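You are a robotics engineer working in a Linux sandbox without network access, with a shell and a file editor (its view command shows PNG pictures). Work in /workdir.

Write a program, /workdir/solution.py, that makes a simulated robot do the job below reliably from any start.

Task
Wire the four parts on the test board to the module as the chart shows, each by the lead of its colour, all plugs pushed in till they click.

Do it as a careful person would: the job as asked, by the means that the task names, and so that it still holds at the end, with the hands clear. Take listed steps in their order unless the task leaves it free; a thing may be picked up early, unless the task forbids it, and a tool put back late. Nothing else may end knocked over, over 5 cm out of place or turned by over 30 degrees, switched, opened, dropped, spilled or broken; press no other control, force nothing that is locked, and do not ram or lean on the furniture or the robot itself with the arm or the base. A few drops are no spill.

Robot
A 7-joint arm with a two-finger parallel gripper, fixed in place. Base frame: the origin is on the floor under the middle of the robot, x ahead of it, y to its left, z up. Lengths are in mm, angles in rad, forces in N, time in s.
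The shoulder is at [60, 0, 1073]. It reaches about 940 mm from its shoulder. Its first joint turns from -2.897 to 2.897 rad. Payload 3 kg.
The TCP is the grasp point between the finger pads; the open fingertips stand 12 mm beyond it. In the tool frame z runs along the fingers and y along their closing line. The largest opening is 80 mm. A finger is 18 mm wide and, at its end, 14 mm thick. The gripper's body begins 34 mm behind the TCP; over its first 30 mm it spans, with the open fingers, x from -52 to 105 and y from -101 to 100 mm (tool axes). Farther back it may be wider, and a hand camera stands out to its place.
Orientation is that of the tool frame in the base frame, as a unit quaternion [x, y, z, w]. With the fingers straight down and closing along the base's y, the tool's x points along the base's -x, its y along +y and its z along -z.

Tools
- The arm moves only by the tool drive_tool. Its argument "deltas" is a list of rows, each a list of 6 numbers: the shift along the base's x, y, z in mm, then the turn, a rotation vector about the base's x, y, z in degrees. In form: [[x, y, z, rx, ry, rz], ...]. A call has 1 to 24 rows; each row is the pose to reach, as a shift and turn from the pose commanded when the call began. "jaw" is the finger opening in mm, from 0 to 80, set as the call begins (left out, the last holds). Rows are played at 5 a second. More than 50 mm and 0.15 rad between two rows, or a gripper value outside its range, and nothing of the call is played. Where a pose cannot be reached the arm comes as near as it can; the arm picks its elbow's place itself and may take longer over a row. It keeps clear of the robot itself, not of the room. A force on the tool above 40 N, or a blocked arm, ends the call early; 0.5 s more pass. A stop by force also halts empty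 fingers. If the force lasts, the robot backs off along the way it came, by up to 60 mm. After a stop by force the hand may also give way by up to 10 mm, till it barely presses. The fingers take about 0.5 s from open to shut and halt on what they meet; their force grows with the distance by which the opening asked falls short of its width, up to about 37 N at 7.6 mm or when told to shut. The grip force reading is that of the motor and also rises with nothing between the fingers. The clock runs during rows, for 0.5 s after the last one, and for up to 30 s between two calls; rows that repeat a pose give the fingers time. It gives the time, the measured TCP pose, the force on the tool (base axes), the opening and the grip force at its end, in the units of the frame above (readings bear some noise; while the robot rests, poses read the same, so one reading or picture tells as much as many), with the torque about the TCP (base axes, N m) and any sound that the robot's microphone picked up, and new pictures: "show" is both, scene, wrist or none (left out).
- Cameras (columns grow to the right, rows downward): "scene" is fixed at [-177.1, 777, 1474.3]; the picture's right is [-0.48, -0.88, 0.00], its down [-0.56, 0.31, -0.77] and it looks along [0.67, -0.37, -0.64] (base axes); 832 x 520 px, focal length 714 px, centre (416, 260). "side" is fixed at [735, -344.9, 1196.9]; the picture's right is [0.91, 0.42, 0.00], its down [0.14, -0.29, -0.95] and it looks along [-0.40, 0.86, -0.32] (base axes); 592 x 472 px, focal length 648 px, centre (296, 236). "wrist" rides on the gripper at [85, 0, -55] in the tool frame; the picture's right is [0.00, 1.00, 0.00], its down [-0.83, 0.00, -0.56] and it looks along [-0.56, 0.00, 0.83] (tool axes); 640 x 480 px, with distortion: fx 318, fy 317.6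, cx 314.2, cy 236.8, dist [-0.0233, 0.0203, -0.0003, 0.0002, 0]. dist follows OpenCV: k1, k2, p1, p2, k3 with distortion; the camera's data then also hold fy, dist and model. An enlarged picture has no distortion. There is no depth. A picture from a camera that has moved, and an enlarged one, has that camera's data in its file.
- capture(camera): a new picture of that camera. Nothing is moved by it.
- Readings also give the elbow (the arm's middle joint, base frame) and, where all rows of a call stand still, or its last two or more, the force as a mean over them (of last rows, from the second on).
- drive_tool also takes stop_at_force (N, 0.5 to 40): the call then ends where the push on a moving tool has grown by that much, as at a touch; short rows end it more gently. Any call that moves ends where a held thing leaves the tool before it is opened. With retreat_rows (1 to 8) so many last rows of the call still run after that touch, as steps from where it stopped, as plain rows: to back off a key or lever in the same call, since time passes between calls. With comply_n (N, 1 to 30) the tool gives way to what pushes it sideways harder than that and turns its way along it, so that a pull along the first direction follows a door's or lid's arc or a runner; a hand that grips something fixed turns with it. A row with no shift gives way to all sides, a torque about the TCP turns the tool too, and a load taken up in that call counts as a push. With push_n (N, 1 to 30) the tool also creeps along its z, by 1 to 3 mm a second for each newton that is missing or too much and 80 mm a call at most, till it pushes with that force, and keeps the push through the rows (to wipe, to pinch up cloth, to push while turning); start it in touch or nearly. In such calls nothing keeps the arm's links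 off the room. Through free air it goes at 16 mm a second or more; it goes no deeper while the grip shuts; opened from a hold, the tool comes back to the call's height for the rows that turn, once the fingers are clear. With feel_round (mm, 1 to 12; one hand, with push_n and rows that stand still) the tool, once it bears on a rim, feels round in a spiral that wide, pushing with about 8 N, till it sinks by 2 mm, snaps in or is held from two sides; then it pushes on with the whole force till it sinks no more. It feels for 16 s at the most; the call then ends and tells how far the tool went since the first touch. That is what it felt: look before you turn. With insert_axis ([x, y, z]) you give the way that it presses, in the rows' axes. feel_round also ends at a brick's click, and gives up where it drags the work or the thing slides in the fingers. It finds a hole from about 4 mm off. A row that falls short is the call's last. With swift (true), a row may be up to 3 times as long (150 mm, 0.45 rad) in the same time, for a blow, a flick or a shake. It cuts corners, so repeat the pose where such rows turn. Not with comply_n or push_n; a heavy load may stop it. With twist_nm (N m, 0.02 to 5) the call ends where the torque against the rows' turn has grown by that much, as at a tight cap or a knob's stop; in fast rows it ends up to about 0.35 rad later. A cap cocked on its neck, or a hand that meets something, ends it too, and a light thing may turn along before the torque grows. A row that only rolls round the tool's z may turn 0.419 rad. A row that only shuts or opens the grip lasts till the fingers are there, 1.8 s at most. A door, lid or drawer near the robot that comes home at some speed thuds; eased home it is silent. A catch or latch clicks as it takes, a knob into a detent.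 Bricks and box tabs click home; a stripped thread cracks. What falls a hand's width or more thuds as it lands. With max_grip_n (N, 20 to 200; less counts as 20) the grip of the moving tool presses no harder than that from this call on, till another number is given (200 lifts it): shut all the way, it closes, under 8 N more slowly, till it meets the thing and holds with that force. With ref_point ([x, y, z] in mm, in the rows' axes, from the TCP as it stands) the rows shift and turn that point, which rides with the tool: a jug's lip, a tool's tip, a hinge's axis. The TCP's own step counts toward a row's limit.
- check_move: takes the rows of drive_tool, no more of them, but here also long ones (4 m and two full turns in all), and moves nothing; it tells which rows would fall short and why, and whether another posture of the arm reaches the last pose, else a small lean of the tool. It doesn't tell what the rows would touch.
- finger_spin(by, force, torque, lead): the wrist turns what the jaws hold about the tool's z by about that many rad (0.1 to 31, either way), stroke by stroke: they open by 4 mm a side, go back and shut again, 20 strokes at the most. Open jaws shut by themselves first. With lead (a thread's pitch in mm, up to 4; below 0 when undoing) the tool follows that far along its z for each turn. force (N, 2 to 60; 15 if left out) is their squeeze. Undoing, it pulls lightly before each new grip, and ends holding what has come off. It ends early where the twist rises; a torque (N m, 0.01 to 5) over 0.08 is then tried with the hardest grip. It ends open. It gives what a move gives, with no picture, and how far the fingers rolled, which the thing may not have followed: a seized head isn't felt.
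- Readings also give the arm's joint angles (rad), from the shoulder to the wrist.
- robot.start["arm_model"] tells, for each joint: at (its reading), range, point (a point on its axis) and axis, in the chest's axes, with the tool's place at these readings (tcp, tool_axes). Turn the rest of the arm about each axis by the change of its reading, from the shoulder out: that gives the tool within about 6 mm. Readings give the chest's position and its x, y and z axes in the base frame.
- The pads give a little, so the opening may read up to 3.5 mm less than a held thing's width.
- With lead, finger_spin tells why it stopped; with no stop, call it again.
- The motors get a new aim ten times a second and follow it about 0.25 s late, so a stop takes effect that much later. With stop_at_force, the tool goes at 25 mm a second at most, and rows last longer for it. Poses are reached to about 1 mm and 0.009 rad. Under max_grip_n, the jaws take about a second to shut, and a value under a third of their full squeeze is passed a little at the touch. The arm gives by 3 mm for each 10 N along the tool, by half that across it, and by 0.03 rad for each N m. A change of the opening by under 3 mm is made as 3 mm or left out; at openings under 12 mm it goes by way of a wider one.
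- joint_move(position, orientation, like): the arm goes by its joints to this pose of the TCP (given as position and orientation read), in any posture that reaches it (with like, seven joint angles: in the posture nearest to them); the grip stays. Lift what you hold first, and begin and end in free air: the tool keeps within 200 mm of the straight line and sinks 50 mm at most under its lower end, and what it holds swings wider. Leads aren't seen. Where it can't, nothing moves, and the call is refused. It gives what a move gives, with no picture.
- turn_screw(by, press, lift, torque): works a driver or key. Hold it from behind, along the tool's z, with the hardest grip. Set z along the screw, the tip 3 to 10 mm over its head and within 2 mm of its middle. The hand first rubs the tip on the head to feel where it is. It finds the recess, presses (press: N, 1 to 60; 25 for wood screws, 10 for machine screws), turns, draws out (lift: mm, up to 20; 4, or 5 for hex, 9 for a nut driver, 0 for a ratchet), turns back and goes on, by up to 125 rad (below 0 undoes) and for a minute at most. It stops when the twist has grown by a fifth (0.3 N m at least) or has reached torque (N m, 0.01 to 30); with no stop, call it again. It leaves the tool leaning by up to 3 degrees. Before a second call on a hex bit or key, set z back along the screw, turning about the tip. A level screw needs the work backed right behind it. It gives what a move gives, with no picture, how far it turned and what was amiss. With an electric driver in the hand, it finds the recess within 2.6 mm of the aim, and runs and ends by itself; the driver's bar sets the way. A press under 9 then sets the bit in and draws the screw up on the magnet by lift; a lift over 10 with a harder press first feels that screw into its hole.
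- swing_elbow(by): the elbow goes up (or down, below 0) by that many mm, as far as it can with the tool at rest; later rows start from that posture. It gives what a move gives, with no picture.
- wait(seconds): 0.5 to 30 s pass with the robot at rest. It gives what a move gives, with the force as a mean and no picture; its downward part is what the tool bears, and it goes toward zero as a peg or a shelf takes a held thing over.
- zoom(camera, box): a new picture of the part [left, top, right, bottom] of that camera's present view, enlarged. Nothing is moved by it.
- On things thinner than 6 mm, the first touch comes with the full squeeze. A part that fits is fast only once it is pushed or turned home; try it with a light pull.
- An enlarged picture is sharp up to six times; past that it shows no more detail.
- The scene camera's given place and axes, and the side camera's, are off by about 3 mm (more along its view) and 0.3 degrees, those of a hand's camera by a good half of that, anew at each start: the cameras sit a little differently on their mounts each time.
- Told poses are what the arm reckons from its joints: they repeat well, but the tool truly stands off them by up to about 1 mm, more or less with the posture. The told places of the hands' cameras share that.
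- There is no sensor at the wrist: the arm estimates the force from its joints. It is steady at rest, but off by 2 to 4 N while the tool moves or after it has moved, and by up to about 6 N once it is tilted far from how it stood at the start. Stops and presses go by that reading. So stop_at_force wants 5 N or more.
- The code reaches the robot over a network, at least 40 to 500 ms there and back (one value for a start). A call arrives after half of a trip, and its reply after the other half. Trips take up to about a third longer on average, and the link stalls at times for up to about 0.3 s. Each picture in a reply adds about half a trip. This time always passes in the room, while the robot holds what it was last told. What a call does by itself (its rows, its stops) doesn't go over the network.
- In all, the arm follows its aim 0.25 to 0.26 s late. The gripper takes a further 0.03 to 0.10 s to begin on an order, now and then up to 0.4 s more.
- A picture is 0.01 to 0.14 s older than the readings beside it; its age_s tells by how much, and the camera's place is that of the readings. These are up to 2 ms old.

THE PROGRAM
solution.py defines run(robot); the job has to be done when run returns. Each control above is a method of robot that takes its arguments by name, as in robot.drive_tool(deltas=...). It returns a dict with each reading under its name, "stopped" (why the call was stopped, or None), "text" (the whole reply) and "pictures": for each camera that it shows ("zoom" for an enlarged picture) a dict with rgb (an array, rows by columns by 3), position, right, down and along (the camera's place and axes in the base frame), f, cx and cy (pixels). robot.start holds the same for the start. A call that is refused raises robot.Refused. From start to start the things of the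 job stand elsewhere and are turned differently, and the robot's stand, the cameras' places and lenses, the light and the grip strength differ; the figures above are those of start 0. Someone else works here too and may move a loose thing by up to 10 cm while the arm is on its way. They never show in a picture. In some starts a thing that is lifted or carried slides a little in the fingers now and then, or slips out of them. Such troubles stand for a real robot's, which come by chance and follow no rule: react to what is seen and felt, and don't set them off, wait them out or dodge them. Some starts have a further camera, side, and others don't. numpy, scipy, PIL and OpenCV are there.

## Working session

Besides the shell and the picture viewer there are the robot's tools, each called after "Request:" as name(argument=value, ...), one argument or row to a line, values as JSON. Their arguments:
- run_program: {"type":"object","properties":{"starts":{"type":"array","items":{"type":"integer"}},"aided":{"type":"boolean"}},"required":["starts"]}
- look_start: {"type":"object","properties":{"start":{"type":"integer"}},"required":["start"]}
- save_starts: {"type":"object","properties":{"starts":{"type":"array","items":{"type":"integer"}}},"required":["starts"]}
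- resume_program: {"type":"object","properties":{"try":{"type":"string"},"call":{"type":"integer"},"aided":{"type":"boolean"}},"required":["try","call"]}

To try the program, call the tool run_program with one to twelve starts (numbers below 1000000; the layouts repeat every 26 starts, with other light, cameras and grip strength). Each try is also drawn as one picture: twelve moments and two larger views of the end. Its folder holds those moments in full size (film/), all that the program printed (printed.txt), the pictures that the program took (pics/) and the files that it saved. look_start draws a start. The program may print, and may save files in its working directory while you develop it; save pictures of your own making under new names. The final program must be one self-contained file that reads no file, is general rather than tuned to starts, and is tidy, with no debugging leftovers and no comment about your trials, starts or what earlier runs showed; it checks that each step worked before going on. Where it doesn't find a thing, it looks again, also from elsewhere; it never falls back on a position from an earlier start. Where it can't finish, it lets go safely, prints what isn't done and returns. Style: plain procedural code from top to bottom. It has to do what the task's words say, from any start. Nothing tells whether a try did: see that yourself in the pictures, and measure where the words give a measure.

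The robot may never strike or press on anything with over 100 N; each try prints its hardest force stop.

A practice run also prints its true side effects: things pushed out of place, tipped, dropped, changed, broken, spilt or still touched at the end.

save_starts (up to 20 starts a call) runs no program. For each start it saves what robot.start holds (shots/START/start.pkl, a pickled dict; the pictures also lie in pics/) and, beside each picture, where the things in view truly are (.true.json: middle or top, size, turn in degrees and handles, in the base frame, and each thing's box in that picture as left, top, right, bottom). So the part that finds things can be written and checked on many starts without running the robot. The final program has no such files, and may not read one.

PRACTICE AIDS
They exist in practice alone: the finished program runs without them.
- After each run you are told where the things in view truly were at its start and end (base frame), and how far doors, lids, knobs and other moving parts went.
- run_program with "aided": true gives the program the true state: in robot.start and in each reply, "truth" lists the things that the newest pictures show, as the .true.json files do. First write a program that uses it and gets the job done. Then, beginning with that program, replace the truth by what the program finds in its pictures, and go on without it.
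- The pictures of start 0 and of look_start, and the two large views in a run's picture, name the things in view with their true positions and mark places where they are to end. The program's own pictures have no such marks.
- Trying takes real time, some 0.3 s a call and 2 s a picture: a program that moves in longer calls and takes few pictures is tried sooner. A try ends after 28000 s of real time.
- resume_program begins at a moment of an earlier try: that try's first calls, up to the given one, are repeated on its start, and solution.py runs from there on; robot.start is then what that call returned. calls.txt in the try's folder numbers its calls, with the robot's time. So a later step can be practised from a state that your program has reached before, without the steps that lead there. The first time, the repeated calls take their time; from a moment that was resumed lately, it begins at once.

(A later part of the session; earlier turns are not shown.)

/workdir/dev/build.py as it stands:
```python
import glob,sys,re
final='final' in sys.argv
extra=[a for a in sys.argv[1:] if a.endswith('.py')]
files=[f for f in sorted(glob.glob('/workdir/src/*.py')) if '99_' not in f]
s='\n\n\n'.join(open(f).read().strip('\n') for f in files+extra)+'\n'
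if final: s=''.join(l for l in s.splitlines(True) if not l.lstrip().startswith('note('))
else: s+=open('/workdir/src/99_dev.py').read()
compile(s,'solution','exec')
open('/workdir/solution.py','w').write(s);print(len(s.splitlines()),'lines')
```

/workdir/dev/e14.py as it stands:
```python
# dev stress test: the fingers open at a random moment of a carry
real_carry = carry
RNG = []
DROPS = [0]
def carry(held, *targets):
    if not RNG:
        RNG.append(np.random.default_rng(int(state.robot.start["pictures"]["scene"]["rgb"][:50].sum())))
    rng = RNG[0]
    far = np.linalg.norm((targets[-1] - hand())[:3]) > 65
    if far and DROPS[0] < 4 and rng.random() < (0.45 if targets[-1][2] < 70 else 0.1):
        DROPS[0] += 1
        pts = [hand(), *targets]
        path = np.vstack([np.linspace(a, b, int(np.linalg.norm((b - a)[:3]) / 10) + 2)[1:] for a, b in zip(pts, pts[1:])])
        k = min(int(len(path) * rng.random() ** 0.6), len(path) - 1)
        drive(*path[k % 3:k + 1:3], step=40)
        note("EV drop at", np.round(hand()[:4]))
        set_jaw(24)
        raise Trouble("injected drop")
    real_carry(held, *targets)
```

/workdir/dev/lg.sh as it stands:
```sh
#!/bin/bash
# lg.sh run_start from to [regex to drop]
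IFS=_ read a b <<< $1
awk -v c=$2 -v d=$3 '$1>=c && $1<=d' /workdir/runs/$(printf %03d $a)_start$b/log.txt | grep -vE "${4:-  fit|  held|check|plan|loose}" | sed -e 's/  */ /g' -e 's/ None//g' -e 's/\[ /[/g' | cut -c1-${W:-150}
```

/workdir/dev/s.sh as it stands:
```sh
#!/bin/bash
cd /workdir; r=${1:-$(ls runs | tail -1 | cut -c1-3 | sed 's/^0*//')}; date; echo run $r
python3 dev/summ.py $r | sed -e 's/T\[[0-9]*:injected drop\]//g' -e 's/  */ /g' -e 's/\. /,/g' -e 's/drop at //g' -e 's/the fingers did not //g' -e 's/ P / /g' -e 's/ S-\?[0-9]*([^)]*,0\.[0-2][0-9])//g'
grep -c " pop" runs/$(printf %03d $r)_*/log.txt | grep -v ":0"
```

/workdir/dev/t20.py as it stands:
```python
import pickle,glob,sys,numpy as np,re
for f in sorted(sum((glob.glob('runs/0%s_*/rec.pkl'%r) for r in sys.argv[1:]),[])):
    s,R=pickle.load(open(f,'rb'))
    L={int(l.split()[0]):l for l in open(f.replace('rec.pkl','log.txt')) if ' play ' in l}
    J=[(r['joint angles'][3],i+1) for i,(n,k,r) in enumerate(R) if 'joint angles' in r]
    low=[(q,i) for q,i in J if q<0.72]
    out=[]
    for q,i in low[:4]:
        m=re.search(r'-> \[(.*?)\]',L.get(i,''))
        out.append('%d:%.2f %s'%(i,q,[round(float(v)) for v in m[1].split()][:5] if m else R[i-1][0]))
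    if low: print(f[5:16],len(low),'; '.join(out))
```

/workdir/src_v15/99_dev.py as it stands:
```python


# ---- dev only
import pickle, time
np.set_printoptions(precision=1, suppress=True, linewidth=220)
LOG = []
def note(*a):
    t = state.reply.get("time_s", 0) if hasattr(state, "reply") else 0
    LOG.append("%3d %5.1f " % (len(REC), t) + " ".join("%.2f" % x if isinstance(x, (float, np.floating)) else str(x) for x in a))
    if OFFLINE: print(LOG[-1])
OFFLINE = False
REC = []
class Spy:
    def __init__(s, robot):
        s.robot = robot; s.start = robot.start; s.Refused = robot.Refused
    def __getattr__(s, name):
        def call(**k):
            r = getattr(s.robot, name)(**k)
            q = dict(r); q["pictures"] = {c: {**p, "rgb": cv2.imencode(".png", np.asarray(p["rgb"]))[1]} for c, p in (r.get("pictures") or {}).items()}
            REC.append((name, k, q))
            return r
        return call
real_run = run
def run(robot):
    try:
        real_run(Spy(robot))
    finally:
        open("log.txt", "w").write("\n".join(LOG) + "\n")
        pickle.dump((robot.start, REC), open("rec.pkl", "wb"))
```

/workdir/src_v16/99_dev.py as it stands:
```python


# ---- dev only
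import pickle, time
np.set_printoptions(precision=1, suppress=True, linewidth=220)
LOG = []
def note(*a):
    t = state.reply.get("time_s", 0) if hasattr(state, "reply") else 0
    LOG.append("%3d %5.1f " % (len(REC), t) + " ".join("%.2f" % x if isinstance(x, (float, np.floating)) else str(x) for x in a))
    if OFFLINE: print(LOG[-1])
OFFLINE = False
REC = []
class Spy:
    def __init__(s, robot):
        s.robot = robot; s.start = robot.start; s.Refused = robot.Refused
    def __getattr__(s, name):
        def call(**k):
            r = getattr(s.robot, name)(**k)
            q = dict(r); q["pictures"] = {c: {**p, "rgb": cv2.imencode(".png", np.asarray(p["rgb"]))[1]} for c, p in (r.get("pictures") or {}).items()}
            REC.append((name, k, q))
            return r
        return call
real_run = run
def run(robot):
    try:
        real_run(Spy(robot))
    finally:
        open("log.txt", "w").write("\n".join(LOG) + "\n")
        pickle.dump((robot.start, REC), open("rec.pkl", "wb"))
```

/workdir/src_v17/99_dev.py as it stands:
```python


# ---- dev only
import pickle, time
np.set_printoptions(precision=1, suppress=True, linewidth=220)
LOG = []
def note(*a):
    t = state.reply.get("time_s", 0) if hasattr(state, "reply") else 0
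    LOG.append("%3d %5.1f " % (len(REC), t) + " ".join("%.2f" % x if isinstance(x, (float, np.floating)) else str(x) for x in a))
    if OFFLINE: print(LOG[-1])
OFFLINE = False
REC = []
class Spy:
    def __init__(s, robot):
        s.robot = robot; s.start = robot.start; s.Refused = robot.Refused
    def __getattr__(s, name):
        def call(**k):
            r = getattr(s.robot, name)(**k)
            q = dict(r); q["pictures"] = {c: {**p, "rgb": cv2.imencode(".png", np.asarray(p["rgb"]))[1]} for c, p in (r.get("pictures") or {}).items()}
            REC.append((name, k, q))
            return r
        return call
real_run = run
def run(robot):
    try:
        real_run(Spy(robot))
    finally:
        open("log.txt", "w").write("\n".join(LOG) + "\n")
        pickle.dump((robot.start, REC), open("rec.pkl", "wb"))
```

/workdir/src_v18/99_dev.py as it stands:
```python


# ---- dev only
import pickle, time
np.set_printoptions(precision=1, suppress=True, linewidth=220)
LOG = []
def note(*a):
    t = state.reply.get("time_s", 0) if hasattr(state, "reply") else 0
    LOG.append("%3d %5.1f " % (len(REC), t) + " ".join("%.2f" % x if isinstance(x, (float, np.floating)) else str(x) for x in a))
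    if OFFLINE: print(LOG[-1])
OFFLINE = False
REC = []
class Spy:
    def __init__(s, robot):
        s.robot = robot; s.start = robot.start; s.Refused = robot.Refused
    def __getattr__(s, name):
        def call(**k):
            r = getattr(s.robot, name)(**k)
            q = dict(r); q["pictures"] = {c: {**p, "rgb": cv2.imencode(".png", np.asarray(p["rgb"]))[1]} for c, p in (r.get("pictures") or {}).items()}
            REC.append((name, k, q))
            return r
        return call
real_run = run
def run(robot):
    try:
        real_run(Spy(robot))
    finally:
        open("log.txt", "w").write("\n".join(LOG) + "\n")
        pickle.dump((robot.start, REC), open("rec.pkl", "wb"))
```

Request:
resume_program(
  try="runs/054_start90",
  call=61,
)

```text
start 90: the program ran to its end; ended at 217 s after 63 calls; force stops 0; side effects: none; picture: runs/055_start90/film.png
truly, at the start (base frame, mm): red lead middle [281.0, 610.0, 743.0]; red plug middle [386.0, 578.0, 747.0], turned -120.0 degrees; red plug middle [361.0, 535.0, 747.0], turned -120.0 degrees; blue lead middle [529.0, 324.0, 744.0]; blue plug middle [443.0, 389.0, 747.0], turned 67.0 degrees; blue plug middle [421.0, 344.0, 747.0], turned 66.0 degrees; yellow lead middle [189.0, 522.0, 743.0]; yellow plug middle [295.0, 497.0, 747.0], turned -117.0 degrees; yellow plug middle [273.0, 452.0, 747.0], turned -117.0 degrees; green lead middle [497.0, 401.0, 743.0]; green plug middle [465.0, 505.0, 747.0], turned 30.0 degrees; green plug middle [422.0, 480.0, 747.0], turned 30.0 degrees
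truly, at the end (base frame, mm): red lead middle [348.0, 615.0, 761.0]; red plug middle [326.0, 758.0, 782.0], turned -44.0 degrees; red plug middle [492.0, 593.0, 782.0], turned -45.0 degrees; blue lead middle [521.0, 307.0, 743.0]; blue plug middle [443.0, 387.0, 747.0], turned 56.0 degrees; blue plug middle [421.0, 344.0, 747.0], turned 65.0 degrees; yellow lead middle [189.0, 522.0, 743.0]; yellow plug middle [295.0, 497.0, 747.0], turned -117.0 degrees; yellow plug middle [273.0, 452.0, 747.0], turned -117.0 degrees; green lead middle [544.0, 418.0, 762.0]; green plug middle [687.0, 398.0, 782.0], turned -46.0 degrees; green plug middle [522.0, 563.0, 782.0], turned -45.0 degrees; wiring chart middle [781.0, 678.0, 873.0], turned -54.0 degrees
these leads are not plugged in at both ends: blue, yellow
```

```bash
cd /workdir && W=200 dev/lg.sh 55_90 0 24 'check|  fit|plan|  held|loose' | head -24; dev/s.sh | tail -2 | cut -c1-300
```

```text
 0 105.9 sockets [515.8 587.2 740.8 45. 0. 0. ]
 0 105.9 camera shift [-0.6 1.8 1.6]
 1 107.2 play 9 {'jaw': 80.0} -> [44.3 -54.9 231.8 43.5 1.4 0.5] F [0.2 0.2 -0.3] gap 80.00 SHORT
 2 110.2 POSTURE False [0.8 1.5 2.4 0.1 -2.4 1.8 -0.7] -> [0.075, 1.271, 1.67, 1.335, -1.072, 2.002, 0.731] [-120. 0.1 300.3 -0. 19.7 -0.3]
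 4 113.9 play 8 {'jaw': 60.0} -> [-16.5 22.1 121.7 45.2 0.4 0.2] F [0.1 -0.6 -1.4] gap 60.00 
 6 116.1 play 4 {'jaw': 60.0} -> [-17.6 -58.6 96.8 45.1 0.3 0.2] F [-0.8 0.4 -0.4] gap 60.00 
 7 116.1 plug green [-17.7 -56.7 19. 48.6 -0.2 -0.3] for -21.00
 8 116.1 grip [-28.3 -66.2 30.6 48.7 -10.2 -8.3] 21.74 [11.8 0. -14.1 0. 10. 0. ] 1 crowd 0
 9 120.2 play 3 {'jaw': 21.74} -> [-34.6 -67.5 57.3 48.4 -10.1 -8. ] F [0.8 -0. -0.9] gap 22.00 
 10 122.7 play 8 {'stop_at_force': 9} -> [-28.2 -65.8 30.8 48.5 -9.9 -7.9] F [0.1 -0.1 -0.5] gap 22.00 
 11 124.4 play 3 {'jaw': 0.0} -> [-28.3 -65.9 31.3 48.5 -9.9 -7.9] F [-0.5 0.4 0.5] gap 15.40 
 12 126.3 play 5 {} -> [-35.2 -67. 89.6 48.9 -0.1 0.1] F [0.8 -0.1 -1.2] gap 15.20 
 13 128.9 play 9 {} -> [-53.2 -21.1 53.4 0.4 -9.8 -0. ] F [1.1 0.6 0.6] gap 15.20 
 14 128.9 aim [10.7 0.2 -14.1 0.1 9.8 4.6] socket [0. 0.3 -0.4]
 15 130.8 play 2 {} -> [-38.4 -20.3 53.8 0.7 -9.7 -4.7] F [-0.5 0.2 -0.5] gap 15.20 
 16 133.1 play 7 {} -> [-33.2 -20.2 54.1 0.6 -9.6 -4.7] F [-11.4 -2.3 3.5] gap 15.20 
 16 133.1 pushed: short 7.29 push 10.89 off [-0.2 0.3 -0. 0.2 -0. ] clicked False
 17 134.9 play 4 {} -> [-30.5 -20.2 54. 0.6 -9.5 -4.7] F [-16.1 -2. 3.8] gap 15.20 
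 17 134.9 pushed: short 4.53 push 15.63 off [-0.1 0.2 -0. 0.3 -0.1] clicked False
 18 136.5 play 4 {} -> [-26.3 -19.9 54.1 0.7 -9.4 -4.7] F [-14.3 -2.5 2.3] gap 15.20 snap 
 18 136.5 pushed: short 0.36 push 13.79 off [0.1 0.3 0.1 0.4 -0. ] clicked True
 19 137.8 play 2 {} -> [-26.3 -19.9 54.1 0.6 -9.5 -4.7] F [-1.6 -0.6 0.3] gap 15.20 
 20 139.4 play 3 {'jaw': 25.0} -> [-26.3 -19.9 54.1 0.7 -9.4 -4.7] F [-1. -0.1 0.3] gap 25.20 
 21 141.1 play 4 {} -> [-33.2 -16.7 93.5 0.6 -9.5 -4.7] F [1.2 0.1 -1. ] gap 25.20 
90: | 7 g(-17,-56,19,48,0,0) | 27 r | 48 r(-155,73,7,-96,0,-89) ROLL
0
```

```bash
cd /workdir && cp -r src src_v19 && python3 dev/build.py dev/e14.py
```

```text
1520 lines
```

Request:
run_program(
  starts=[90,111,115,116,123,106,107,108],
)

```text
start 90: the program ran to its end; ended at 449 s after 253 calls; force stops 0; side effects: none; picture: runs/056_start90/film.png
truly, at the start (base frame, mm): red lead middle [281.0, 610.0, 743.0]; red plug middle [386.0, 578.0, 747.0], turned -120.0 degrees; red plug middle [361.0, 535.0, 747.0], turned -120.0 degrees; blue lead middle [529.0, 324.0, 744.0]; blue plug middle [443.0, 389.0, 747.0], turned 67.0 degrees; blue plug middle [421.0, 344.0, 747.0], turned 66.0 degrees; yellow lead middle [189.0, 522.0, 743.0]; yellow plug middle [295.0, 497.0, 747.0], turned -117.0 degrees; yellow plug middle [273.0, 452.0, 747.0], turned -117.0 degrees; green lead middle [497.0, 401.0, 743.0]; green plug middle [465.0, 505.0, 747.0], turned 30.0 degrees; green plug middle [422.0, 480.0, 747.0], turned 30.0 degrees
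truly, at the end (base frame, mm): red lead middle [347.0, 615.0, 761.0]; red plug middle [326.0, 758.0, 782.0], turned -44.0 degrees; red plug middle [492.0, 593.0, 782.0], turned -45.0 degrees; blue lead middle [410.0, 547.0, 762.0]; blue plug middle [551.0, 534.0, 782.0], turned -45.0 degrees; blue plug middle [397.0, 688.0, 782.0], turned -45.0 degrees; yellow lead middle [475.0, 482.0, 764.0]; yellow plug middle [462.0, 623.0, 782.0], turned -45.0 degrees; yellow plug middle [616.0, 468.0, 782.0], turned -45.0 degrees; green lead middle [544.0, 418.0, 762.0]; green plug middle [687.0, 398.0, 782.0], turned -46.0 degrees; green plug middle [522.0, 563.0, 782.0], turned -44.0 degrees; wiring chart middle [781.0, 678.0, 873.0], turned -54.0 degrees
Trying again: injected drop
Trying again: injected drop
Trying again: injected drop
Trying again: injected drop
Done: all plugs are in their sockets.

start 111: the program ran to its end; ended at 396 s after 256 calls; force stops 0; side effects: none; picture: runs/056_start111/film.png
truly, at the start (base frame, mm): red lead middle [322.0, 600.0, 743.0]; red plug middle [416.0, 544.0, 747.0], turned -134.0 degrees; red plug middle [382.0, 508.0, 747.0], turned -134.0 degrees; blue lead middle [434.0, 255.0, 743.0]; blue plug middle [437.0, 364.0, 747.0], turned 11.0 degrees; blue plug middle [388.0, 355.0, 747.0], turned 11.0 degrees; yellow lead middle [267.0, 506.0, 743.0]; yellow plug middle [351.0, 437.0, 747.0], turned -143.0 degrees; yellow plug middle [312.0, 407.0, 747.0], turned -143.0 degrees; green lead middle [573.0, 388.0, 743.0]; green plug middle [514.0, 480.0, 747.0], turned 46.0 degrees; green plug middle [479.0, 444.0, 747.0], turned 46.0 degrees
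truly, at the end (base frame, mm): red lead middle [355.0, 615.0, 776.0]; red plug middle [327.0, 758.0, 782.0], turned 135.0 degrees; red plug middle [492.0, 592.0, 782.0], turned -45.0 degrees; blue lead middle [412.0, 544.0, 768.0]; blue plug middle [552.0, 533.0, 782.0], turned -45.0 degrees; blue plug middle [397.0, 687.0, 783.0], turned -44.0 degrees; yellow lead middle [475.0, 481.0, 767.0]; yellow plug middle [462.0, 622.0, 782.0], turned -45.0 degrees; yellow plug middle [617.0, 468.0, 782.0], turned -45.0 degrees; green lead middle [566.0, 436.0, 774.0]; green plug middle [687.0, 397.0, 782.0], turned 135.0 degrees; green plug middle [522.0, 563.0, 782.0], turned 136.0 degrees; wiring chart middle [743.0, 738.0, 873.0], turned -51.0 degrees
Trying again: injected drop
Trying again: injected drop
Trying again: injected drop
Trying again: injected drop
Done: all plugs are in their sockets.

start 115: the program ran to its end; ended at 463 s after 295 calls; force stops 0; side effects: none; picture: runs/056_start115/film.png
truly, at the start (base frame, mm): red lead middle [342.0, 618.0, 743.0]; red plug middle [428.0, 551.0, 747.0], turned -141.0 degrees; red plug middle [389.0, 520.0, 747.0], turned -142.0 degrees; blue lead middle [498.0, 365.0, 743.0]; blue plug middle [406.0, 424.0, 747.0], turned 71.0 degrees; blue plug middle [390.0, 377.0, 747.0], turned 71.0 degrees; yellow lead middle [281.0, 554.0, 743.0]; yellow plug middle [365.0, 484.0, 747.0], turned -143.0 degrees; yellow plug middle [325.0, 454.0, 747.0], turned -143.0 degrees; green lead middle [580.0, 410.0, 743.0]; green plug middle [494.0, 483.0, 747.0], turned 74.0 degrees; green plug middle [480.0, 435.0, 747.0], turned 74.0 degrees
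truly, at the end (base frame, mm): red lead middle [348.0, 636.0, 766.0]; red plug middle [327.0, 758.0, 782.0], turned -45.0 degrees; red plug middle [492.0, 593.0, 782.0], turned 135.0 degrees; blue lead middle [412.0, 544.0, 768.0]; blue plug middle [552.0, 533.0, 782.0], turned -45.0 degrees; blue plug middle [397.0, 687.0, 782.0], turned -45.0 degrees; yellow lead middle [474.0, 482.0, 766.0]; yellow plug middle [462.0, 622.0, 782.0], turned -45.0 degrees; yellow plug middle [617.0, 468.0, 782.0], turned -45.0 degrees; green lead middle [565.0, 432.0, 772.0]; green plug middle [687.0, 397.0, 783.0], turned 134.0 degrees; green plug middle [522.0, 563.0, 782.0], turned 136.0 degrees; wiring chart middle [670.0, 762.0, 873.0], turned -46.0 degrees
Trying again: injected drop
Trying again: injected drop
Trying again: injected drop
Trying again: injected drop
Trying again: the fingers did not get down to the plug
Done: all plugs are in their sockets.

start 116: the program ran to its end; ended at 414 s after 267 calls; force stops 0; side effects: none; picture: runs/056_start116/film.png
truly, at the start (base frame, mm): red lead middle [281.0, 610.0, 743.0]; red plug middle [386.0, 578.0, 747.0], turned -120.0 degrees; red plug middle [361.0, 535.0, 747.0], turned -120.0 degrees; blue lead middle [529.0, 323.0, 744.0]; blue plug middle [443.0, 389.0, 747.0], turned 67.0 degrees; blue plug middle [421.0, 343.0, 747.0], turned 66.0 degrees; yellow lead middle [189.0, 522.0, 743.0]; yellow plug middle [296.0, 496.0, 747.0], turned -117.0 degrees; yellow plug middle [273.0, 452.0, 747.0], turned -117.0 degrees; green lead middle [497.0, 401.0, 743.0]; green plug middle [466.0, 505.0, 747.0], turned 30.0 degrees; green plug middle [423.0, 480.0, 747.0], turned 30.0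 degrees
truly, at the end (base frame, mm): red lead middle [364.0, 630.0, 772.0]; red plug middle [327.0, 758.0, 782.0], turned 136.0 degrees; red plug middle [492.0, 593.0, 782.0], turned 135.0 degrees; blue lead middle [411.0, 547.0, 762.0]; blue plug middle [551.0, 533.0, 782.0], turned -45.0 degrees; blue plug middle [397.0, 687.0, 782.0], turned -45.0 degrees; yellow lead middle [473.0, 481.0, 771.0]; yellow plug middle [462.0, 622.0, 782.0], turned -45.0 degrees; yellow plug middle [617.0, 468.0, 782.0], turned -45.0 degrees; green lead middle [542.0, 427.0, 776.0]; green plug middle [687.0, 397.0, 782.0], turned 134.0 degrees; green plug middle [522.0, 563.0, 782.0], turned -44.0 degrees; wiring chart middle [781.0, 678.0, 873.0], turned -54.0 degrees
Trying again: injected drop
Trying again: injected drop
Trying again: injected drop
Trying again: injected drop
Done: all plugs are in their sockets.

start 123: the program ran to its end; ended at 383 s after 265 calls; force stops 0; side effects: none; picture: runs/056_start123/film.png
truly, at the start (base frame, mm): red lead middle [314.0, 671.0, 743.0]; red plug middle [392.0, 595.0, 747.0], turned -147.0 degrees; red plug middle [350.0, 568.0, 747.0], turned -147.0 degrees; blue lead middle [485.0, 368.0, 743.0]; blue plug middle [413.0, 450.0, 747.0], turned 53.0 degrees; blue plug middle [384.0, 408.0, 747.0], turned 54.0 degrees; yellow lead middle [245.0, 586.0, 743.0]; yellow plug middle [325.0, 512.0, 747.0], turned -146.0 degrees; yellow plug middle [283.0, 484.0, 747.0], turned -146.0 degrees; green lead middle [515.0, 381.0, 745.0]; green plug middle [498.0, 487.0, 747.0], turned 20.0 degrees; green plug middle [452.0, 472.0, 747.0], turned 24.0 degrees
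truly, at the end (base frame, mm): red lead middle [351.0, 623.0, 766.0]; red plug middle [326.0, 758.0, 782.0], turned -44.0 degrees; red plug middle [492.0, 593.0, 782.0], turned -45.0 degrees; blue lead middle [410.0, 547.0, 762.0]; blue plug middle [551.0, 534.0, 782.0], turned -45.0 degrees; blue plug middle [397.0, 687.0, 782.0], turned -45.0 degrees; yellow lead middle [475.0, 482.0, 764.0]; yellow plug middle [462.0, 622.0, 782.0], turned -45.0 degrees; yellow plug middle [616.0, 468.0, 782.0], turned -45.0 degrees; green lead middle [545.0, 418.0, 761.0]; green plug middle [687.0, 398.0, 782.0], turned -45.0 degrees; green plug middle [522.0, 563.0, 782.0], turned -44.0 degrees; wiring chart middle [620.0, 802.0, 873.0], turned -41.0 degrees
Trying again: injected drop
Trying again: the plug was lost or held back on the way
Trying again: injected drop
Trying again: injected drop
Trying again: injected drop
Done: all plugs are in their sockets.

start 106: the program ran to its end; ended at 474 s after 318 calls; force stops 0; side effects: none; picture: runs/056_start106/film.png
truly, at the start (base frame, mm): red lead middle [387.0, 535.0, 743.0]; red plug middle [483.0, 483.0, 747.0], turned -130.0 degrees; red plug middle [450.0, 445.0, 747.0], turned -132.0 degrees; blue lead middle [481.0, 220.0, 743.0]; blue plug middle [482.0, 329.0, 747.0], turned 13.0 degrees; blue plug middle [433.0, 318.0, 747.0], turned 13.0 degrees; yellow lead middle [299.0, 606.0, 744.0]; yellow plug middle [331.0, 508.0, 747.0], turned -177.0 degrees; yellow plug middle [303.0, 494.0, 747.0], turned -167.0 degrees; green lead middle [623.0, 262.0, 743.0]; green plug middle [598.0, 368.0, 747.0], turned 27.0 degrees; green plug middle [553.0, 346.0, 747.0], turned 27.0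 degrees
truly, at the end (base frame, mm): red lead middle [415.0, 548.0, 761.0]; red plug middle [397.0, 687.0, 782.0], turned -43.0 degrees; red plug middle [562.0, 522.0, 781.0], turned -47.0 degrees; blue lead middle [481.0, 475.0, 764.0]; blue plug middle [622.0, 463.0, 782.0], turned -45.0 degrees; blue plug middle [468.0, 617.0, 782.0], turned -45.0 degrees; yellow lead middle [575.0, 424.0, 768.0]; yellow plug middle [533.0, 552.0, 782.0], turned -45.0 degrees; yellow plug middle [687.0, 397.0, 782.0], turned -45.0 degrees; green lead middle [613.0, 349.0, 761.0]; green plug middle [757.0, 327.0, 782.0], turned -47.0 degrees; green plug middle [592.0, 492.0, 782.0], turned -45.0 degrees; wiring chart middle [779.0, 651.0, 873.0], turned -43.0 degrees
Trying again: injected drop
Trying again: injected drop
Trying again: injected drop
Trying again: the fingers did not get down to the plug
Trying again: injected drop
Done: all plugs are in their sockets.

start 107: the program ran to its end; ended at 353 s after 252 calls; force stops 0; side effects: none; picture: runs/056_start107/film.png
truly, at the start (base frame, mm): red lead middle [386.0, 554.0, 743.0]; red plug middle [488.0, 515.0, 747.0], turned -124.0 degrees; red plug middle [460.0, 473.0, 747.0], turned -124.0 degrees; blue lead middle [586.0, 168.0, 743.0]; blue plug middle [539.0, 267.0, 747.0], turned 39.0 degrees; blue plug middle [500.0, 235.0, 747.0], turned 39.0 degrees; yellow lead middle [337.0, 426.0, 743.0]; yellow plug middle [431.0, 371.0, 747.0], turned -134.0 degrees; yellow plug middle [396.0, 335.0, 747.0], turned -134.0 degrees; green lead middle [653.0, 292.0, 743.0]; green plug middle [599.0, 387.0, 747.0], turned 43.0 degrees; green plug middle [562.0, 353.0, 747.0], turned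 43.0 degrees
truly, at the end (base frame, mm): red lead middle [471.0, 525.0, 773.0]; red plug middle [433.0, 652.0, 782.0], turned 135.0 degrees; red plug middle [598.0, 487.0, 782.0], turned 134.0 degrees; blue lead middle [518.0, 438.0, 767.0]; blue plug middle [658.0, 427.0, 782.0], turned -45.0 degrees; blue plug middle [503.0, 581.0, 782.0], turned -45.0 degrees; yellow lead middle [579.0, 376.0, 769.0]; yellow plug middle [568.0, 516.0, 782.0], turned -46.0 degrees; yellow plug middle [723.0, 362.0, 782.0], turned -45.0 degrees; green lead middle [661.0, 313.0, 768.0]; green plug middle [793.0, 291.0, 782.0], turned -46.0 degrees; green plug middle [628.0, 457.0, 782.0], turned 136.0 degrees; wiring chart middle [764.0, 718.0, 873.0], turned -42.0 degrees
Trying again: injected drop
Trying again: injected drop
Trying again: injected drop
Trying again: injected drop
Done: all plugs are in their sockets.

start 108: the program ran to its end; ended at 334 s after 225 calls; force stops 0; side effects: none; picture: runs/056_start108/film.png
truly, at the start (base frame, mm): red lead middle [347.0, 544.0, 744.0]; red plug middle [433.0, 477.0, 747.0], turned -141.0 degrees; red plug middle [394.0, 445.0, 747.0], turned -142.0 degrees; blue lead middle [569.0, 180.0, 743.0]; blue plug middle [492.0, 257.0, 747.0], turned 58.0 degrees; blue plug middle [466.0, 215.0, 747.0], turned 58.0 degrees; yellow lead middle [363.0, 461.0, 743.0]; yellow plug middle [445.0, 389.0, 747.0], turned -147.0 degrees; yellow plug middle [404.0, 360.0, 747.0], turned -145.0 degrees; green lead middle [603.0, 280.0, 743.0]; green plug middle [534.0, 364.0, 747.0], turned 53.0 degrees; green plug middle [504.0, 324.0, 747.0], turned 53.0 degrees
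truly, at the end (base frame, mm): red lead middle [384.0, 526.0, 767.0]; red plug middle [362.0, 652.0, 782.0], turned -45.0 degrees; red plug middle [528.0, 486.0, 782.0], turned 135.0 degrees; blue lead middle [446.0, 440.0, 765.0]; blue plug middle [587.0, 427.0, 782.0], turned -46.0 degrees; blue plug middle [433.0, 581.0, 782.0], turned -45.0 degrees; yellow lead middle [510.0, 377.0, 763.0]; yellow plug middle [498.0, 516.0, 782.0], turned -45.0 degrees; yellow plug middle [652.0, 362.0, 782.0], turned -46.0 degrees; green lead middle [608.0, 321.0, 764.0]; green plug middle [721.0, 292.0, 782.0], turned -50.0 degrees; green plug middle [558.0, 456.0, 782.0], turned -41.0 degrees; wiring chart middle [714.0, 711.0, 873.0], turned -44.0 degrees
Trying again: injected drop
Trying again: injected drop
Done: all plugs are in their sockets.
```

```bash
cd /workdir && dev/s.sh | cut -c1-700; python3 dev/t20.py 56 | cut -c1-200
```

```text
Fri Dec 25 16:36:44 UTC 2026
run 56
90: | 20 g | 40 g [-52,-21,67,0.] | 54 g(-22,-27,17,46,0,1) | 74 r | 94 r(-153,74,7,-96,0,-89) ROLL | 115 b [-110,-78,75,40.] | 130 b(-117,-66,10,76,2,-39) [-45,-62,55,0.] | 144 b(-55,-63,10,62,0,-33) | 165 b | 186 y [-121,78,75,-28.] | 200 y(-118,70,8,-56,8,0) c135 | 220 y P
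106: | 20 r | 40 r(-158,48,7,-103,0,-82) ROLL [-128,43,73,-69.] | 55 r | 75 g [ -71,-200,75,28.] | 89 g a | 118 g [-48,-21,58,0.] | 132 g(-16,-43,16,51,-2,0) TOW | 147 g | 167 y c589 T[173:get down to the p] | 181 y [-62,70,75,-7.] | 196 y NUDGE | 209 y NUDGE | 223 y | 245 y | 265 b | 285 b P
107: | 20 r [-56,255,75,-0.] | 34 r [-57,255,58,0.] | 49 r | 69 r [-65,207,75,22.] | 83 r [-45,255,55,0.] | 97 r(-53,221,13,53,-9,-35) | 118 g | 138 g | 158 b | 179 b | 200 y | 220 y
108: | 20 r | 41 r [-141,91,75,-95.] | 56 r | 76 g [ -62,-226,75,16.] | 92 g(-33,-122,20,33,0,-5) | 112 g | 132 y | 152 y | 172 b | 192 b S-255(0.1,-4.7,0.84) S-21(-0.0,3.7,0.85)
111: | 20 g [ -57,-245,74,5.] | 35 g [ -48,-255,61,0.] | 49 g(-41,-229,19,7,-16,-2) | 69 g | 89 r [-62,227,75,-12.] | 103 r(-53,216,12,49,-10,-41) | 123 r(-161,48,9,-98,1,-89) ROLL [-121,39,74,-58.] | 139 r(-120,52,7,-80,-1,89) ROLL | 160 b | 180 b | 202 y | 223 y P
115: | 20 g [ -55,-245,75,6.] | 34 g(-53,-227,17,-43,-6,-59) LAY | 49 g(-167,-105,9,95,-5,-10) | 70 g(-141,-210,13,-119,16,69) LAY | 85 g(-120,-204,10,-112,0,39) [ -47,-255,51,-0.] | 100 g(-66,-185,8,-62,0,11) [ -56,-255,75,-0.] | 114 g [ -59,-246,75,-7.] | 128 g | 148 r | 169 r c108 T[173:get down to the p] | 181 r | 202 y | 222 y | 242 b | 263 b
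116: | 20 g [ -71,-187,75,23.] | 35 g(-59,-147,10,-27,-6,16) | 55 g [-65,-20,75,10.] | 69 g TOW | 84 g [-55,-21,74,0.] | 98 g(-21,-28,19,42,-2,0) | 118 r [-59,254,75,-0.] | 132 r(-36,211,19,11,-10,0) | 152 r | 173 b | 193 b | 214 y | 234 y P
123: | 20 g | 40 g [-64,-24,75,9.] | 54 g T[59:the plug was lost or held back on the] | 66 g | 86 r [-58,245,75,-6.] | 101 r(-12,179,20,3,0,6) [-47,230,80,1.] | 115 r(-5,197,19,9,0,8) | 135 r | 156 b | 176 b [-187,-4,74,79.] | 190 b | 211 y | 232 y P
056_start11 3 160:0.67 [-16, 255, 54, 0, 0]; 161:0.68 [-16, 255, 54, 0, 0]; 162:0.68 [-16, 255, 55, 0, 0]
```

```bash
cd /workdir && python3 dev/build.py final && wc solution.py && awk 'length>120' solution.py && sed -n 1,420p solution.py
```

```text
1448 lines
 1448  8414 65615 solution.py
"""Wire the four parts on the test board to the module, as the chart shows.

The program locates the board and its sockets and reads the chart. Then, plug by
plug, it looks, grips, measures how the plug sits in the fingers, and pushes it
home till it clicks. At the end it inspects every socket.

Poses are [x, y, z, yaw, pitch, roll] in mm and degrees. Once the board is found
they are given in its frame: x into the sockets, y to the left along them, z up
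from the table top. The x of the hand and of a plug is the way the nose points.
"""
import itertools
from collections import Counter
from types import SimpleNamespace

import cv2
import numpy as np
from scipy.optimize import least_squares
from scipy.spatial.transform import Rotation

HUES = {"red": (0, 15), "green": (132, 38), "blue": (222, 24), "yellow": (52, 11.5)}  # middle, spread
COLOURS = tuple(HUES)

# The board: sockets of the module (A to D) and of the parts, along y.
PORT_Y = (63.0, 21.0, -21.0, -63.0)
PART_Y = (255.0, 155.0, -155.0, -255.0)
SOCKET_Z = 42.0
SOCKET_HALF = (6.12, 3.49)
BOARD_FRONT, BOARD_HALF, BOARD_TOP = -42.0, 300.0, 15.0
MODULE_TOP = 69.0
BENCH_HEIGHT = 740.0  # where the search for the board begins

# A plug, from the middle of its body.
BODY_HALF = np.array([13.0, 8.0, 7.0])
NOSE_TIP = 22.0

# The hand.
FLIP = Rotation.from_quat([0, 1, 0, 0])  # from the hand's axes to the tool's
WRIST_MIDDLE = 45.0  # the middle of the yaws that the wrist reaches
PAD_CORNER = (-9.0, 9.45, -9.4)  # the rear, outer, lower corner of a black pad; y from its face
FINGER_TIP = 12.2  # beyond the TCP
TRAVEL_HEIGHT, CARRY_HEIGHT = 105.0, 75.0

# The arm.
SHOULDER = (60.0, 0.0, 0.0)  # from the chest
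WRIST = (0.0, 0.0, 210.0)  # in the hand's frame
LONGEST_REACH = 806.0  # from shoulder to wrist
STRAIGHT_ELBOW = 0.6  # rad; under this the arm is as good as stretched out

state = SimpleNamespace()


class Trouble(Exception):
    """A step did not work."""


# ---------------------------------------------------------------- geometry

def pose(x=0.0, y=0.0, z=0.0, yaw=0.0, pitch=0.0, roll=0.0):
    return np.array([x, y, z, yaw, pitch, roll], float)


def turn_of(p):
    return Rotation.from_euler("ZYX", p[3:], degrees=True)


def wrap(angle, middle=0.0):
    return (angle - middle + 180.0) % 360.0 - 180.0 + middle


def pose_from(position, turn, near_yaw):
    angles = turn.as_euler("ZYX", degrees=True)
    return pose(*position, wrap(angles[0], near_yaw), *angles[1:])


def place(frame, points):
    """Points given in a frame, as seen from outside it."""
    return np.asarray(points, float) @ turn_of(frame).as_matrix().T + frame[:3]


def unplace(frame, points):
    return (np.asarray(points, float) - frame[:3]) @ turn_of(frame).as_matrix()


def compose(frame, p):
    return pose_from(place(frame, p[:3]), turn_of(frame) * turn_of(p), frame[3] + p[3])


def relative(frame, p):
    return pose_from(unplace(frame, p[:3]), turn_of(frame).inv() * turn_of(p), p[3] - frame[3])


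def grid(*axes):
    return np.stack(np.meshgrid(*axes, indexing="ij"), -1).reshape(-1, len(axes)).astype(float)


def place_level(frames, points):
    """Points placed in each of many level frames [x, y, z, yaw]."""
    yaw = np.radians(frames[:, 3:4])
    x, y, z = points.T
    return frames[:, None, :3] + np.stack([np.cos(yaw) * x - np.sin(yaw) * y,
                                           np.sin(yaw) * x + np.cos(yaw) * y,
                                           z + 0 * yaw], -1)


def unit(v):
    return v / np.linalg.norm(v, axis=-1, keepdims=True)


# ---------------------------------------------------------------- cameras

def make_view(picture, gains=(1.0, 1.0, 1.0)):
    u, _, vt = np.linalg.svd(np.array([picture[k] for k in ("right", "down", "along")], float))
    return SimpleNamespace(
        image=np.asarray(picture["rgb"], np.float32) * np.float32(gains),
        axes=u @ vt, eye=np.array(picture["position"], float),
        focal=np.array([picture["f"], picture.get("fy", picture["f"])], float),
        centre=np.array([picture["cx"], picture["cy"]], float) - 0.5,
        dist=np.array(picture.get("dist", np.zeros(5)), float), maps={})


def eye_of(view):
    return unplace(state.frame, view.eye)


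def pixels_of(view, points):
    q = (points - view.eye) @ view.axes.T
    xy = q[..., :2] / np.maximum(q[..., 2:], 1.0)
    r2 = np.minimum((xy ** 2).sum(-1, keepdims=True), 2.5)
    return view.centre + view.focal * xy * (1 + view.dist[0] * r2 + view.dist[1] * r2 ** 2)


def project(view, points):
    """The pixels of points that are given in the board's frame."""
    return pixels_of(view, place(state.frame, points))


def in_picture(view, pixels, margin=2):
    size = np.array(view.image.shape[1::-1])
    return ((pixels >= margin) & (pixels < size - margin)).all(-1)


def sample(image, pixels, outside=0.0):
    """The image's values at an array of pixels."""
    flat = np.asarray(pixels, np.float32).reshape(-1, 2)
    padded = np.pad(flat, ((0, -len(flat) % 256), (0, 0))).reshape(-1, 256, 2)
    values = cv2.remap(image, padded, None, cv2.INTER_LINEAR, borderValue=(outside,) * 3)
    return values.reshape(-1, *image.shape[2:])[:len(flat)].reshape(*pixels.shape[:-1], *image.shape[2:])


def plane_points(xs, ys, zs):
    """A grid of points in which one of the three is a single number, laid out as an image."""
    axes = [np.atleast_1d(a) for a in (xs, ys, zs)]
    return grid(*axes).reshape(*(len(a) for a in axes if len(a) > 1), 3)


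def brightness(view):
    if "bright" not in view.maps:
        view.maps["bright"] = view.image.mean(2)
    return view.maps["bright"]


def colour_strength(image, colour):
    """How much of a lead's colour each pixel holds, in grey levels."""
    r, g, b = np.moveaxis(image, -1, 0)
    return {"red": r - (g + b) / 2, "green": g - (r + b) / 2,
            "blue": b - (r + g) / 2, "yellow": (r + g) / 2 - b}[colour]


def colour_map(view, colour):
    """From 0 to 1: whether a pixel shows a lead of this colour."""
    if colour not in view.maps:
        hsv = cv2.cvtColor(cv2.GaussianBlur(view.image, (0, 0), 0.7) + 3, cv2.COLOR_RGB2HSV)
        for name, (hue, spread) in HUES.items():
            in_hue = 0.5 + (spread - np.abs(wrap(hsv[..., 0] - hue))) / 5
            in_saturation = 0.5 + (hsv[..., 1] - 0.33) / 0.14
            view.maps[name] = np.clip(np.minimum(in_hue, in_saturation), 0, 1)
    return view.maps[colour]


def any_lead(view, but=None):
    if ("any", but) not in view.maps:
        view.maps["any", but] = np.max([colour_map(view, c) for c in COLOURS if c != but], 0)
    return view.maps["any", but]


def disc(size):
    return cv2.getStructuringElement(cv2.MORPH_ELLIPSE, (size, size))


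def peak_at(profile):
    """Where a profile is highest, between its samples."""
    i = int(np.clip(np.argmax(profile), 1, len(profile) - 2))
    a, b, c = profile[i - 1:i + 2]
    return i + (np.clip((a - c) / (2 * (a - 2 * b + c)), -1, 1) if a + c < 2 * b else 0.0)


# ---------------------------------------------------------------- moving and looking

def in_board(p):
    """A pose of the hand, from the base's frame into the board's."""
    p = relative(state.frame, p)
    p[3] = wrap(p[3], WRIST_MIDDLE)
    return p


def hand_in_base():
    return pose_from(state.reply["position"], Rotation.from_quat(state.reply["orientation"]) * FLIP.inv(), 0.0)


def hand():
    """The pose of the hand as last read."""
    return in_board(hand_in_base())


def force():
    """The force on the hand, in the board's axes."""
    return turn_of(state.frame).inv().apply(state.reply["wrist_force"])


def gap():
    return state.reply["finger_gap"]


def rows_through(path):
    """Poses as rows of drive_tool, which count from the pose last commanded."""
    rows = []
    for p in (compose(state.frame, p) for p in path):
        turn = (turn_of(p) * turn_of(state.aim).inv()).as_rotvec(degrees=True)
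        rows.append([float(v) for v in (*(p[:3] - state.aim[:3]), *turn)])
    return rows


def fell_short():
    return any(key.startswith("out of reach") for key in state.reply)


def play(path, **options):
    """One call of drive_tool; False if it was ended early."""
    state.reply = state.robot.drive_tool(deltas=rows_through(path), **options)
    heard = str(state.reply.get("heard"))
    state.clicked |= "snap" in heard or "click" in heard
    state.popped |= "pop" in heard
    miss = hand() - path[-1]
    free = np.linalg.norm(force()) < 5
    ended = state.reply["stopped"] or fell_short()
    if ended or np.abs(miss).max() > (2.5 if free else 12):
        state.aim = hand_in_base()
    else:
        state.aim = compose(state.frame, path[-1] + 0.25 * miss * free)
    return not ended


def drive(*targets, step=40.0, **options):
    """Move the hand through these poses; False if it was stopped."""
    path = [in_board(state.aim)]
    for target in targets:
        change = target - path[-1]
        count = int(max(np.linalg.norm(change[:3]) / step, np.linalg.norm(change[3:]) / 7.5)) + 1
        path += list(np.linspace(path[-1], target, count + 1)[1:])
    path = path[1:] + path[-1:]
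    for last_try in (False, True):
        if all(play(path[i:i + 21], **options) for i in range(0, len(path), 21)):
            return True
        if last_try or not fell_short() or state.reply["joint angles"][3] < STRAIGHT_ELBOW:
            return False
        state.reply = state.robot.swing_elbow(by=200)
        state.aim = hand_in_base()
        path = path[np.argmin(np.linalg.norm((path - hand()) * [1, 1, 1, 5, 5, 5], axis=1)):]


def move(*targets, **options):
    """Move the hand through free air. At the edge of its reach it may end a little short."""
    if not drive(*targets, **options):
        if not fell_short():
            raise Trouble("the hand met something on its way")
        if np.linalg.norm((hand() - targets[-1])[:3]) > 20:
            raise Trouble("the hand does not reach that far")


def feel_to(target):
    """Go to a pose, or only till something is touched. Gives the way that is left, in mm."""
    rest = force()
    if not drive(target, step=4, stop_at_force=9):
        # The force reading is rough in motion: go on in small steps and judge each at rest.
        for _ in range(20):
            way = target - hand()
            if np.linalg.norm(way[:3]) < 2 or np.linalg.norm(force() - rest) > 5:
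                break
            drive(in_board(state.aim) + way * 2 / np.linalg.norm(way[:3]))
        drive(hand())
    return np.linalg.norm((target - hand())[:3])


def set_jaw(opening):
    play([in_board(state.aim)] * 3, jaw=float(opening))


def lifted(p, z):
    return pose(*p[:2], max(p[2], z), *p[3:])


def arm_for(p):
    """The line from the shoulder to the wrist, with the hand in this pose."""
    return place(p, WRIST) - unplace(state.frame, np.add(state.reply["chest position"], SHOULDER))


def unstretched(p):
    """A pose, drawn towards the robot as far as it takes to keep the elbow bent."""
    arm = arm_for(p)
    return p - pose(*unit(arm[:2]) * max(np.linalg.norm(arm) + 12 - LONGEST_REACH, 0))


def travel(target, **options):
    """Go to a pose, or as near as is easily reached, over everything that stands on the board."""
    way = [lifted(p, TRAVEL_HEIGHT) for p in (hand(), target) if p[2] < TRAVEL_HEIGHT - 10]
    move(*map(unstretched, (*way, target)), **options)


def return_to(spot):
    """Go to a spot high over the table, in the posture that the arm first had there."""
    arrived = drive(unstretched(lifted(hand(), TRAVEL_HEIGHT)), spot, jaw=80.0)
    joints = np.array(state.reply["joint angles"])
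    if arrived:
        state.postures.setdefault(tuple(spot), joints)
    posture = state.postures.get(tuple(spot), np.array(state.robot.start["joint angles"]))
    if not arrived or np.abs(joints - posture).max() > 0.4:
        goal = compose(state.frame, spot)
        state.reply = state.robot.joint_move(position=goal[:3].tolist(), like=posture.tolist(),
                                             orientation=(turn_of(goal) * FLIP).as_quat().tolist())
        state.aim = hand_in_base()


def reachable(*targets):
    way = np.linspace(hand(), targets[0], 4)[1:-1]
    reply = state.robot.check_move(deltas=rows_through([*way, *targets]))
    return not reply.get("would fall short")


def mount_camera(picture):
    """Note how the hand camera is said to sit on the hand."""
    state.lens, here = make_view(picture), hand_in_base()
    state.lens.eye, state.lens.axes = unplace(here, state.lens.eye), turn_of(here).inv().apply(state.lens.axes)


def hand_view(picture):
    """A view of the hand camera, with the pose that the hand had in it."""
    view = make_view(picture, state.gains)
    turn = Rotation.from_matrix(view.axes.T @ state.lens.axes)
    view.hand = pose_from(view.eye - turn.apply(state.lens.eye), turn, 0.0)
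    view.eye += turn.apply(state.camera_shift)
    return view


def look(point=None, width=320):
    """A picture from the hand camera: the whole, or enlarged to so many pixels round a point."""
    if point is None:
        return hand_view(state.robot.capture(camera="wrist")["pictures"]["wrist"])
    size = np.array(state.lens.image.shape[1::-1])
    half = size * width / size[0] / 2
    middle = np.clip(pixels_of(state.lens, unplace(hand(), point)), half, size - half)
    box = [int(v) for v in (*(middle - half), *(middle + half))]
    return hand_view(state.robot.zoom(camera="wrist", box=box)["pictures"]["zoom"])


def calibrate_camera(views, opening):
    """Find from the open finger pads by how much the hand camera sits off its told place."""
    span = np.arange(-5, 5, 0.05)
    back, tip, half = PAD_CORNER[0], PAD_CORNER[2], opening / 2 + PAD_CORNER[1]

    def edge(patches, sign):
        profile = sum(np.log(sample(brightness(v), pixels_of(state.lens, points)) + 10).mean(1)
                      for v in views for points in patches)
        return span[0] + 0.05 * peak_at(sign * np.convolve(np.gradient(profile), np.hanning(19), "same"))

    left, right = (edge([plane_points(back, side * (half + span), np.linspace(-5, 3, 16))], 1) for side in (1, -1))
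    low = edge([plane_points(back, side * (half - np.linspace(4, 7, 12)), tip + span).swapaxes(0, 1)
                for side in (1, -1)], -1)
    seen = np.array([back, (left - right) / 2, tip + low])
    scale = 1 + (left + right) / 2 / half
    state.camera_shift = [back, 0, tip] - state.lens.eye - (seen - state.lens.eye) / scale


# ---------------------------------------------------------------- the board

# Poses of the hand from which it sees the table before the board, and the chart behind it.
LOOKOUTS = [pose(-120, 0, 300, pitch=20), pose(-90, 200, 260, pitch=15), pose(-90, -200, 260, pitch=15),
            pose(-220, 0, 300, pitch=20), pose(-70, 0, 200, pitch=15)]
CHART_SPOTS = [pose(-120, 0, 380, pitch=-30), pose(-80, 80, 330, pitch=-38), pose(-80, -80, 330, pitch=-38),
               pose(-180, 0, 420, pitch=-30)]


def board_match(view, frames):
    """How well the board fits the picture in each level frame: wood, dark module, pale parts."""
    parts = np.array(PART_Y)
    groups = [
        np.vstack([grid([-36, -6], np.linspace(-290, 290, 16), [BOARD_TOP]),
                   grid([-21], [-205, -100, -60, -20, 20, 60, 100, 205], [BOARD_TOP])]),
        np.vstack([grid([-56], np.linspace(-290, 290, 12), [0]), grid([-30, 10], [-320, 320], [0]),
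                   grid([-22], np.r_[parts - 15, parts + 15], [BOARD_TOP])]),
        np.vstack([grid([0], [-78, -42, 0, 42, 78], [25, 55]), grid([25], [-78, -42, 0, 42, 78], [69])]),
        np.vstack([grid([12], parts, [58]), grid([-22], parts, [BOARD_TOP])])]
    if "wood" not in view.maps:
        logs = np.log(cv2.GaussianBlur(view.image, (0, 0), 1.2) + 6)
        r, g, b = np.moveaxis(logs, -1, 0)
        view.maps["wood"] = np.clip(np.min([(r - b) / 0.5, (r - g) / 0.15, (g - b) / 0.25], 0), 0, 1)
        view.maps["log"] = logs.mean(2)
    wood, plain, dark, pale = (project(view, place_level(frames, g)) for g in groups)
    woody = [sample(view.maps["wood"], p).mean(1) for p in (wood, plain, dark)]
    light = [sample(view.maps["log"], p, float(view.maps["log"].mean())).mean(1) for p in (dark, pale)]
    return np.clip(woody[0] - woody[1] - woody[2] / 2, 0, 1) * np.clip(light[1] - light[0], 0, 1.2)


def refine_board(view, frame):
    for step in (8.0, 4.0, 2.0):
        span = np.arange(-3, 4) * step
        frames = frame + grid(span, span, [0], span / 5)
        scores = board_match(view, frames)
        frame = frames[np.argmax(scores)]
    return frame, scores.max()
```

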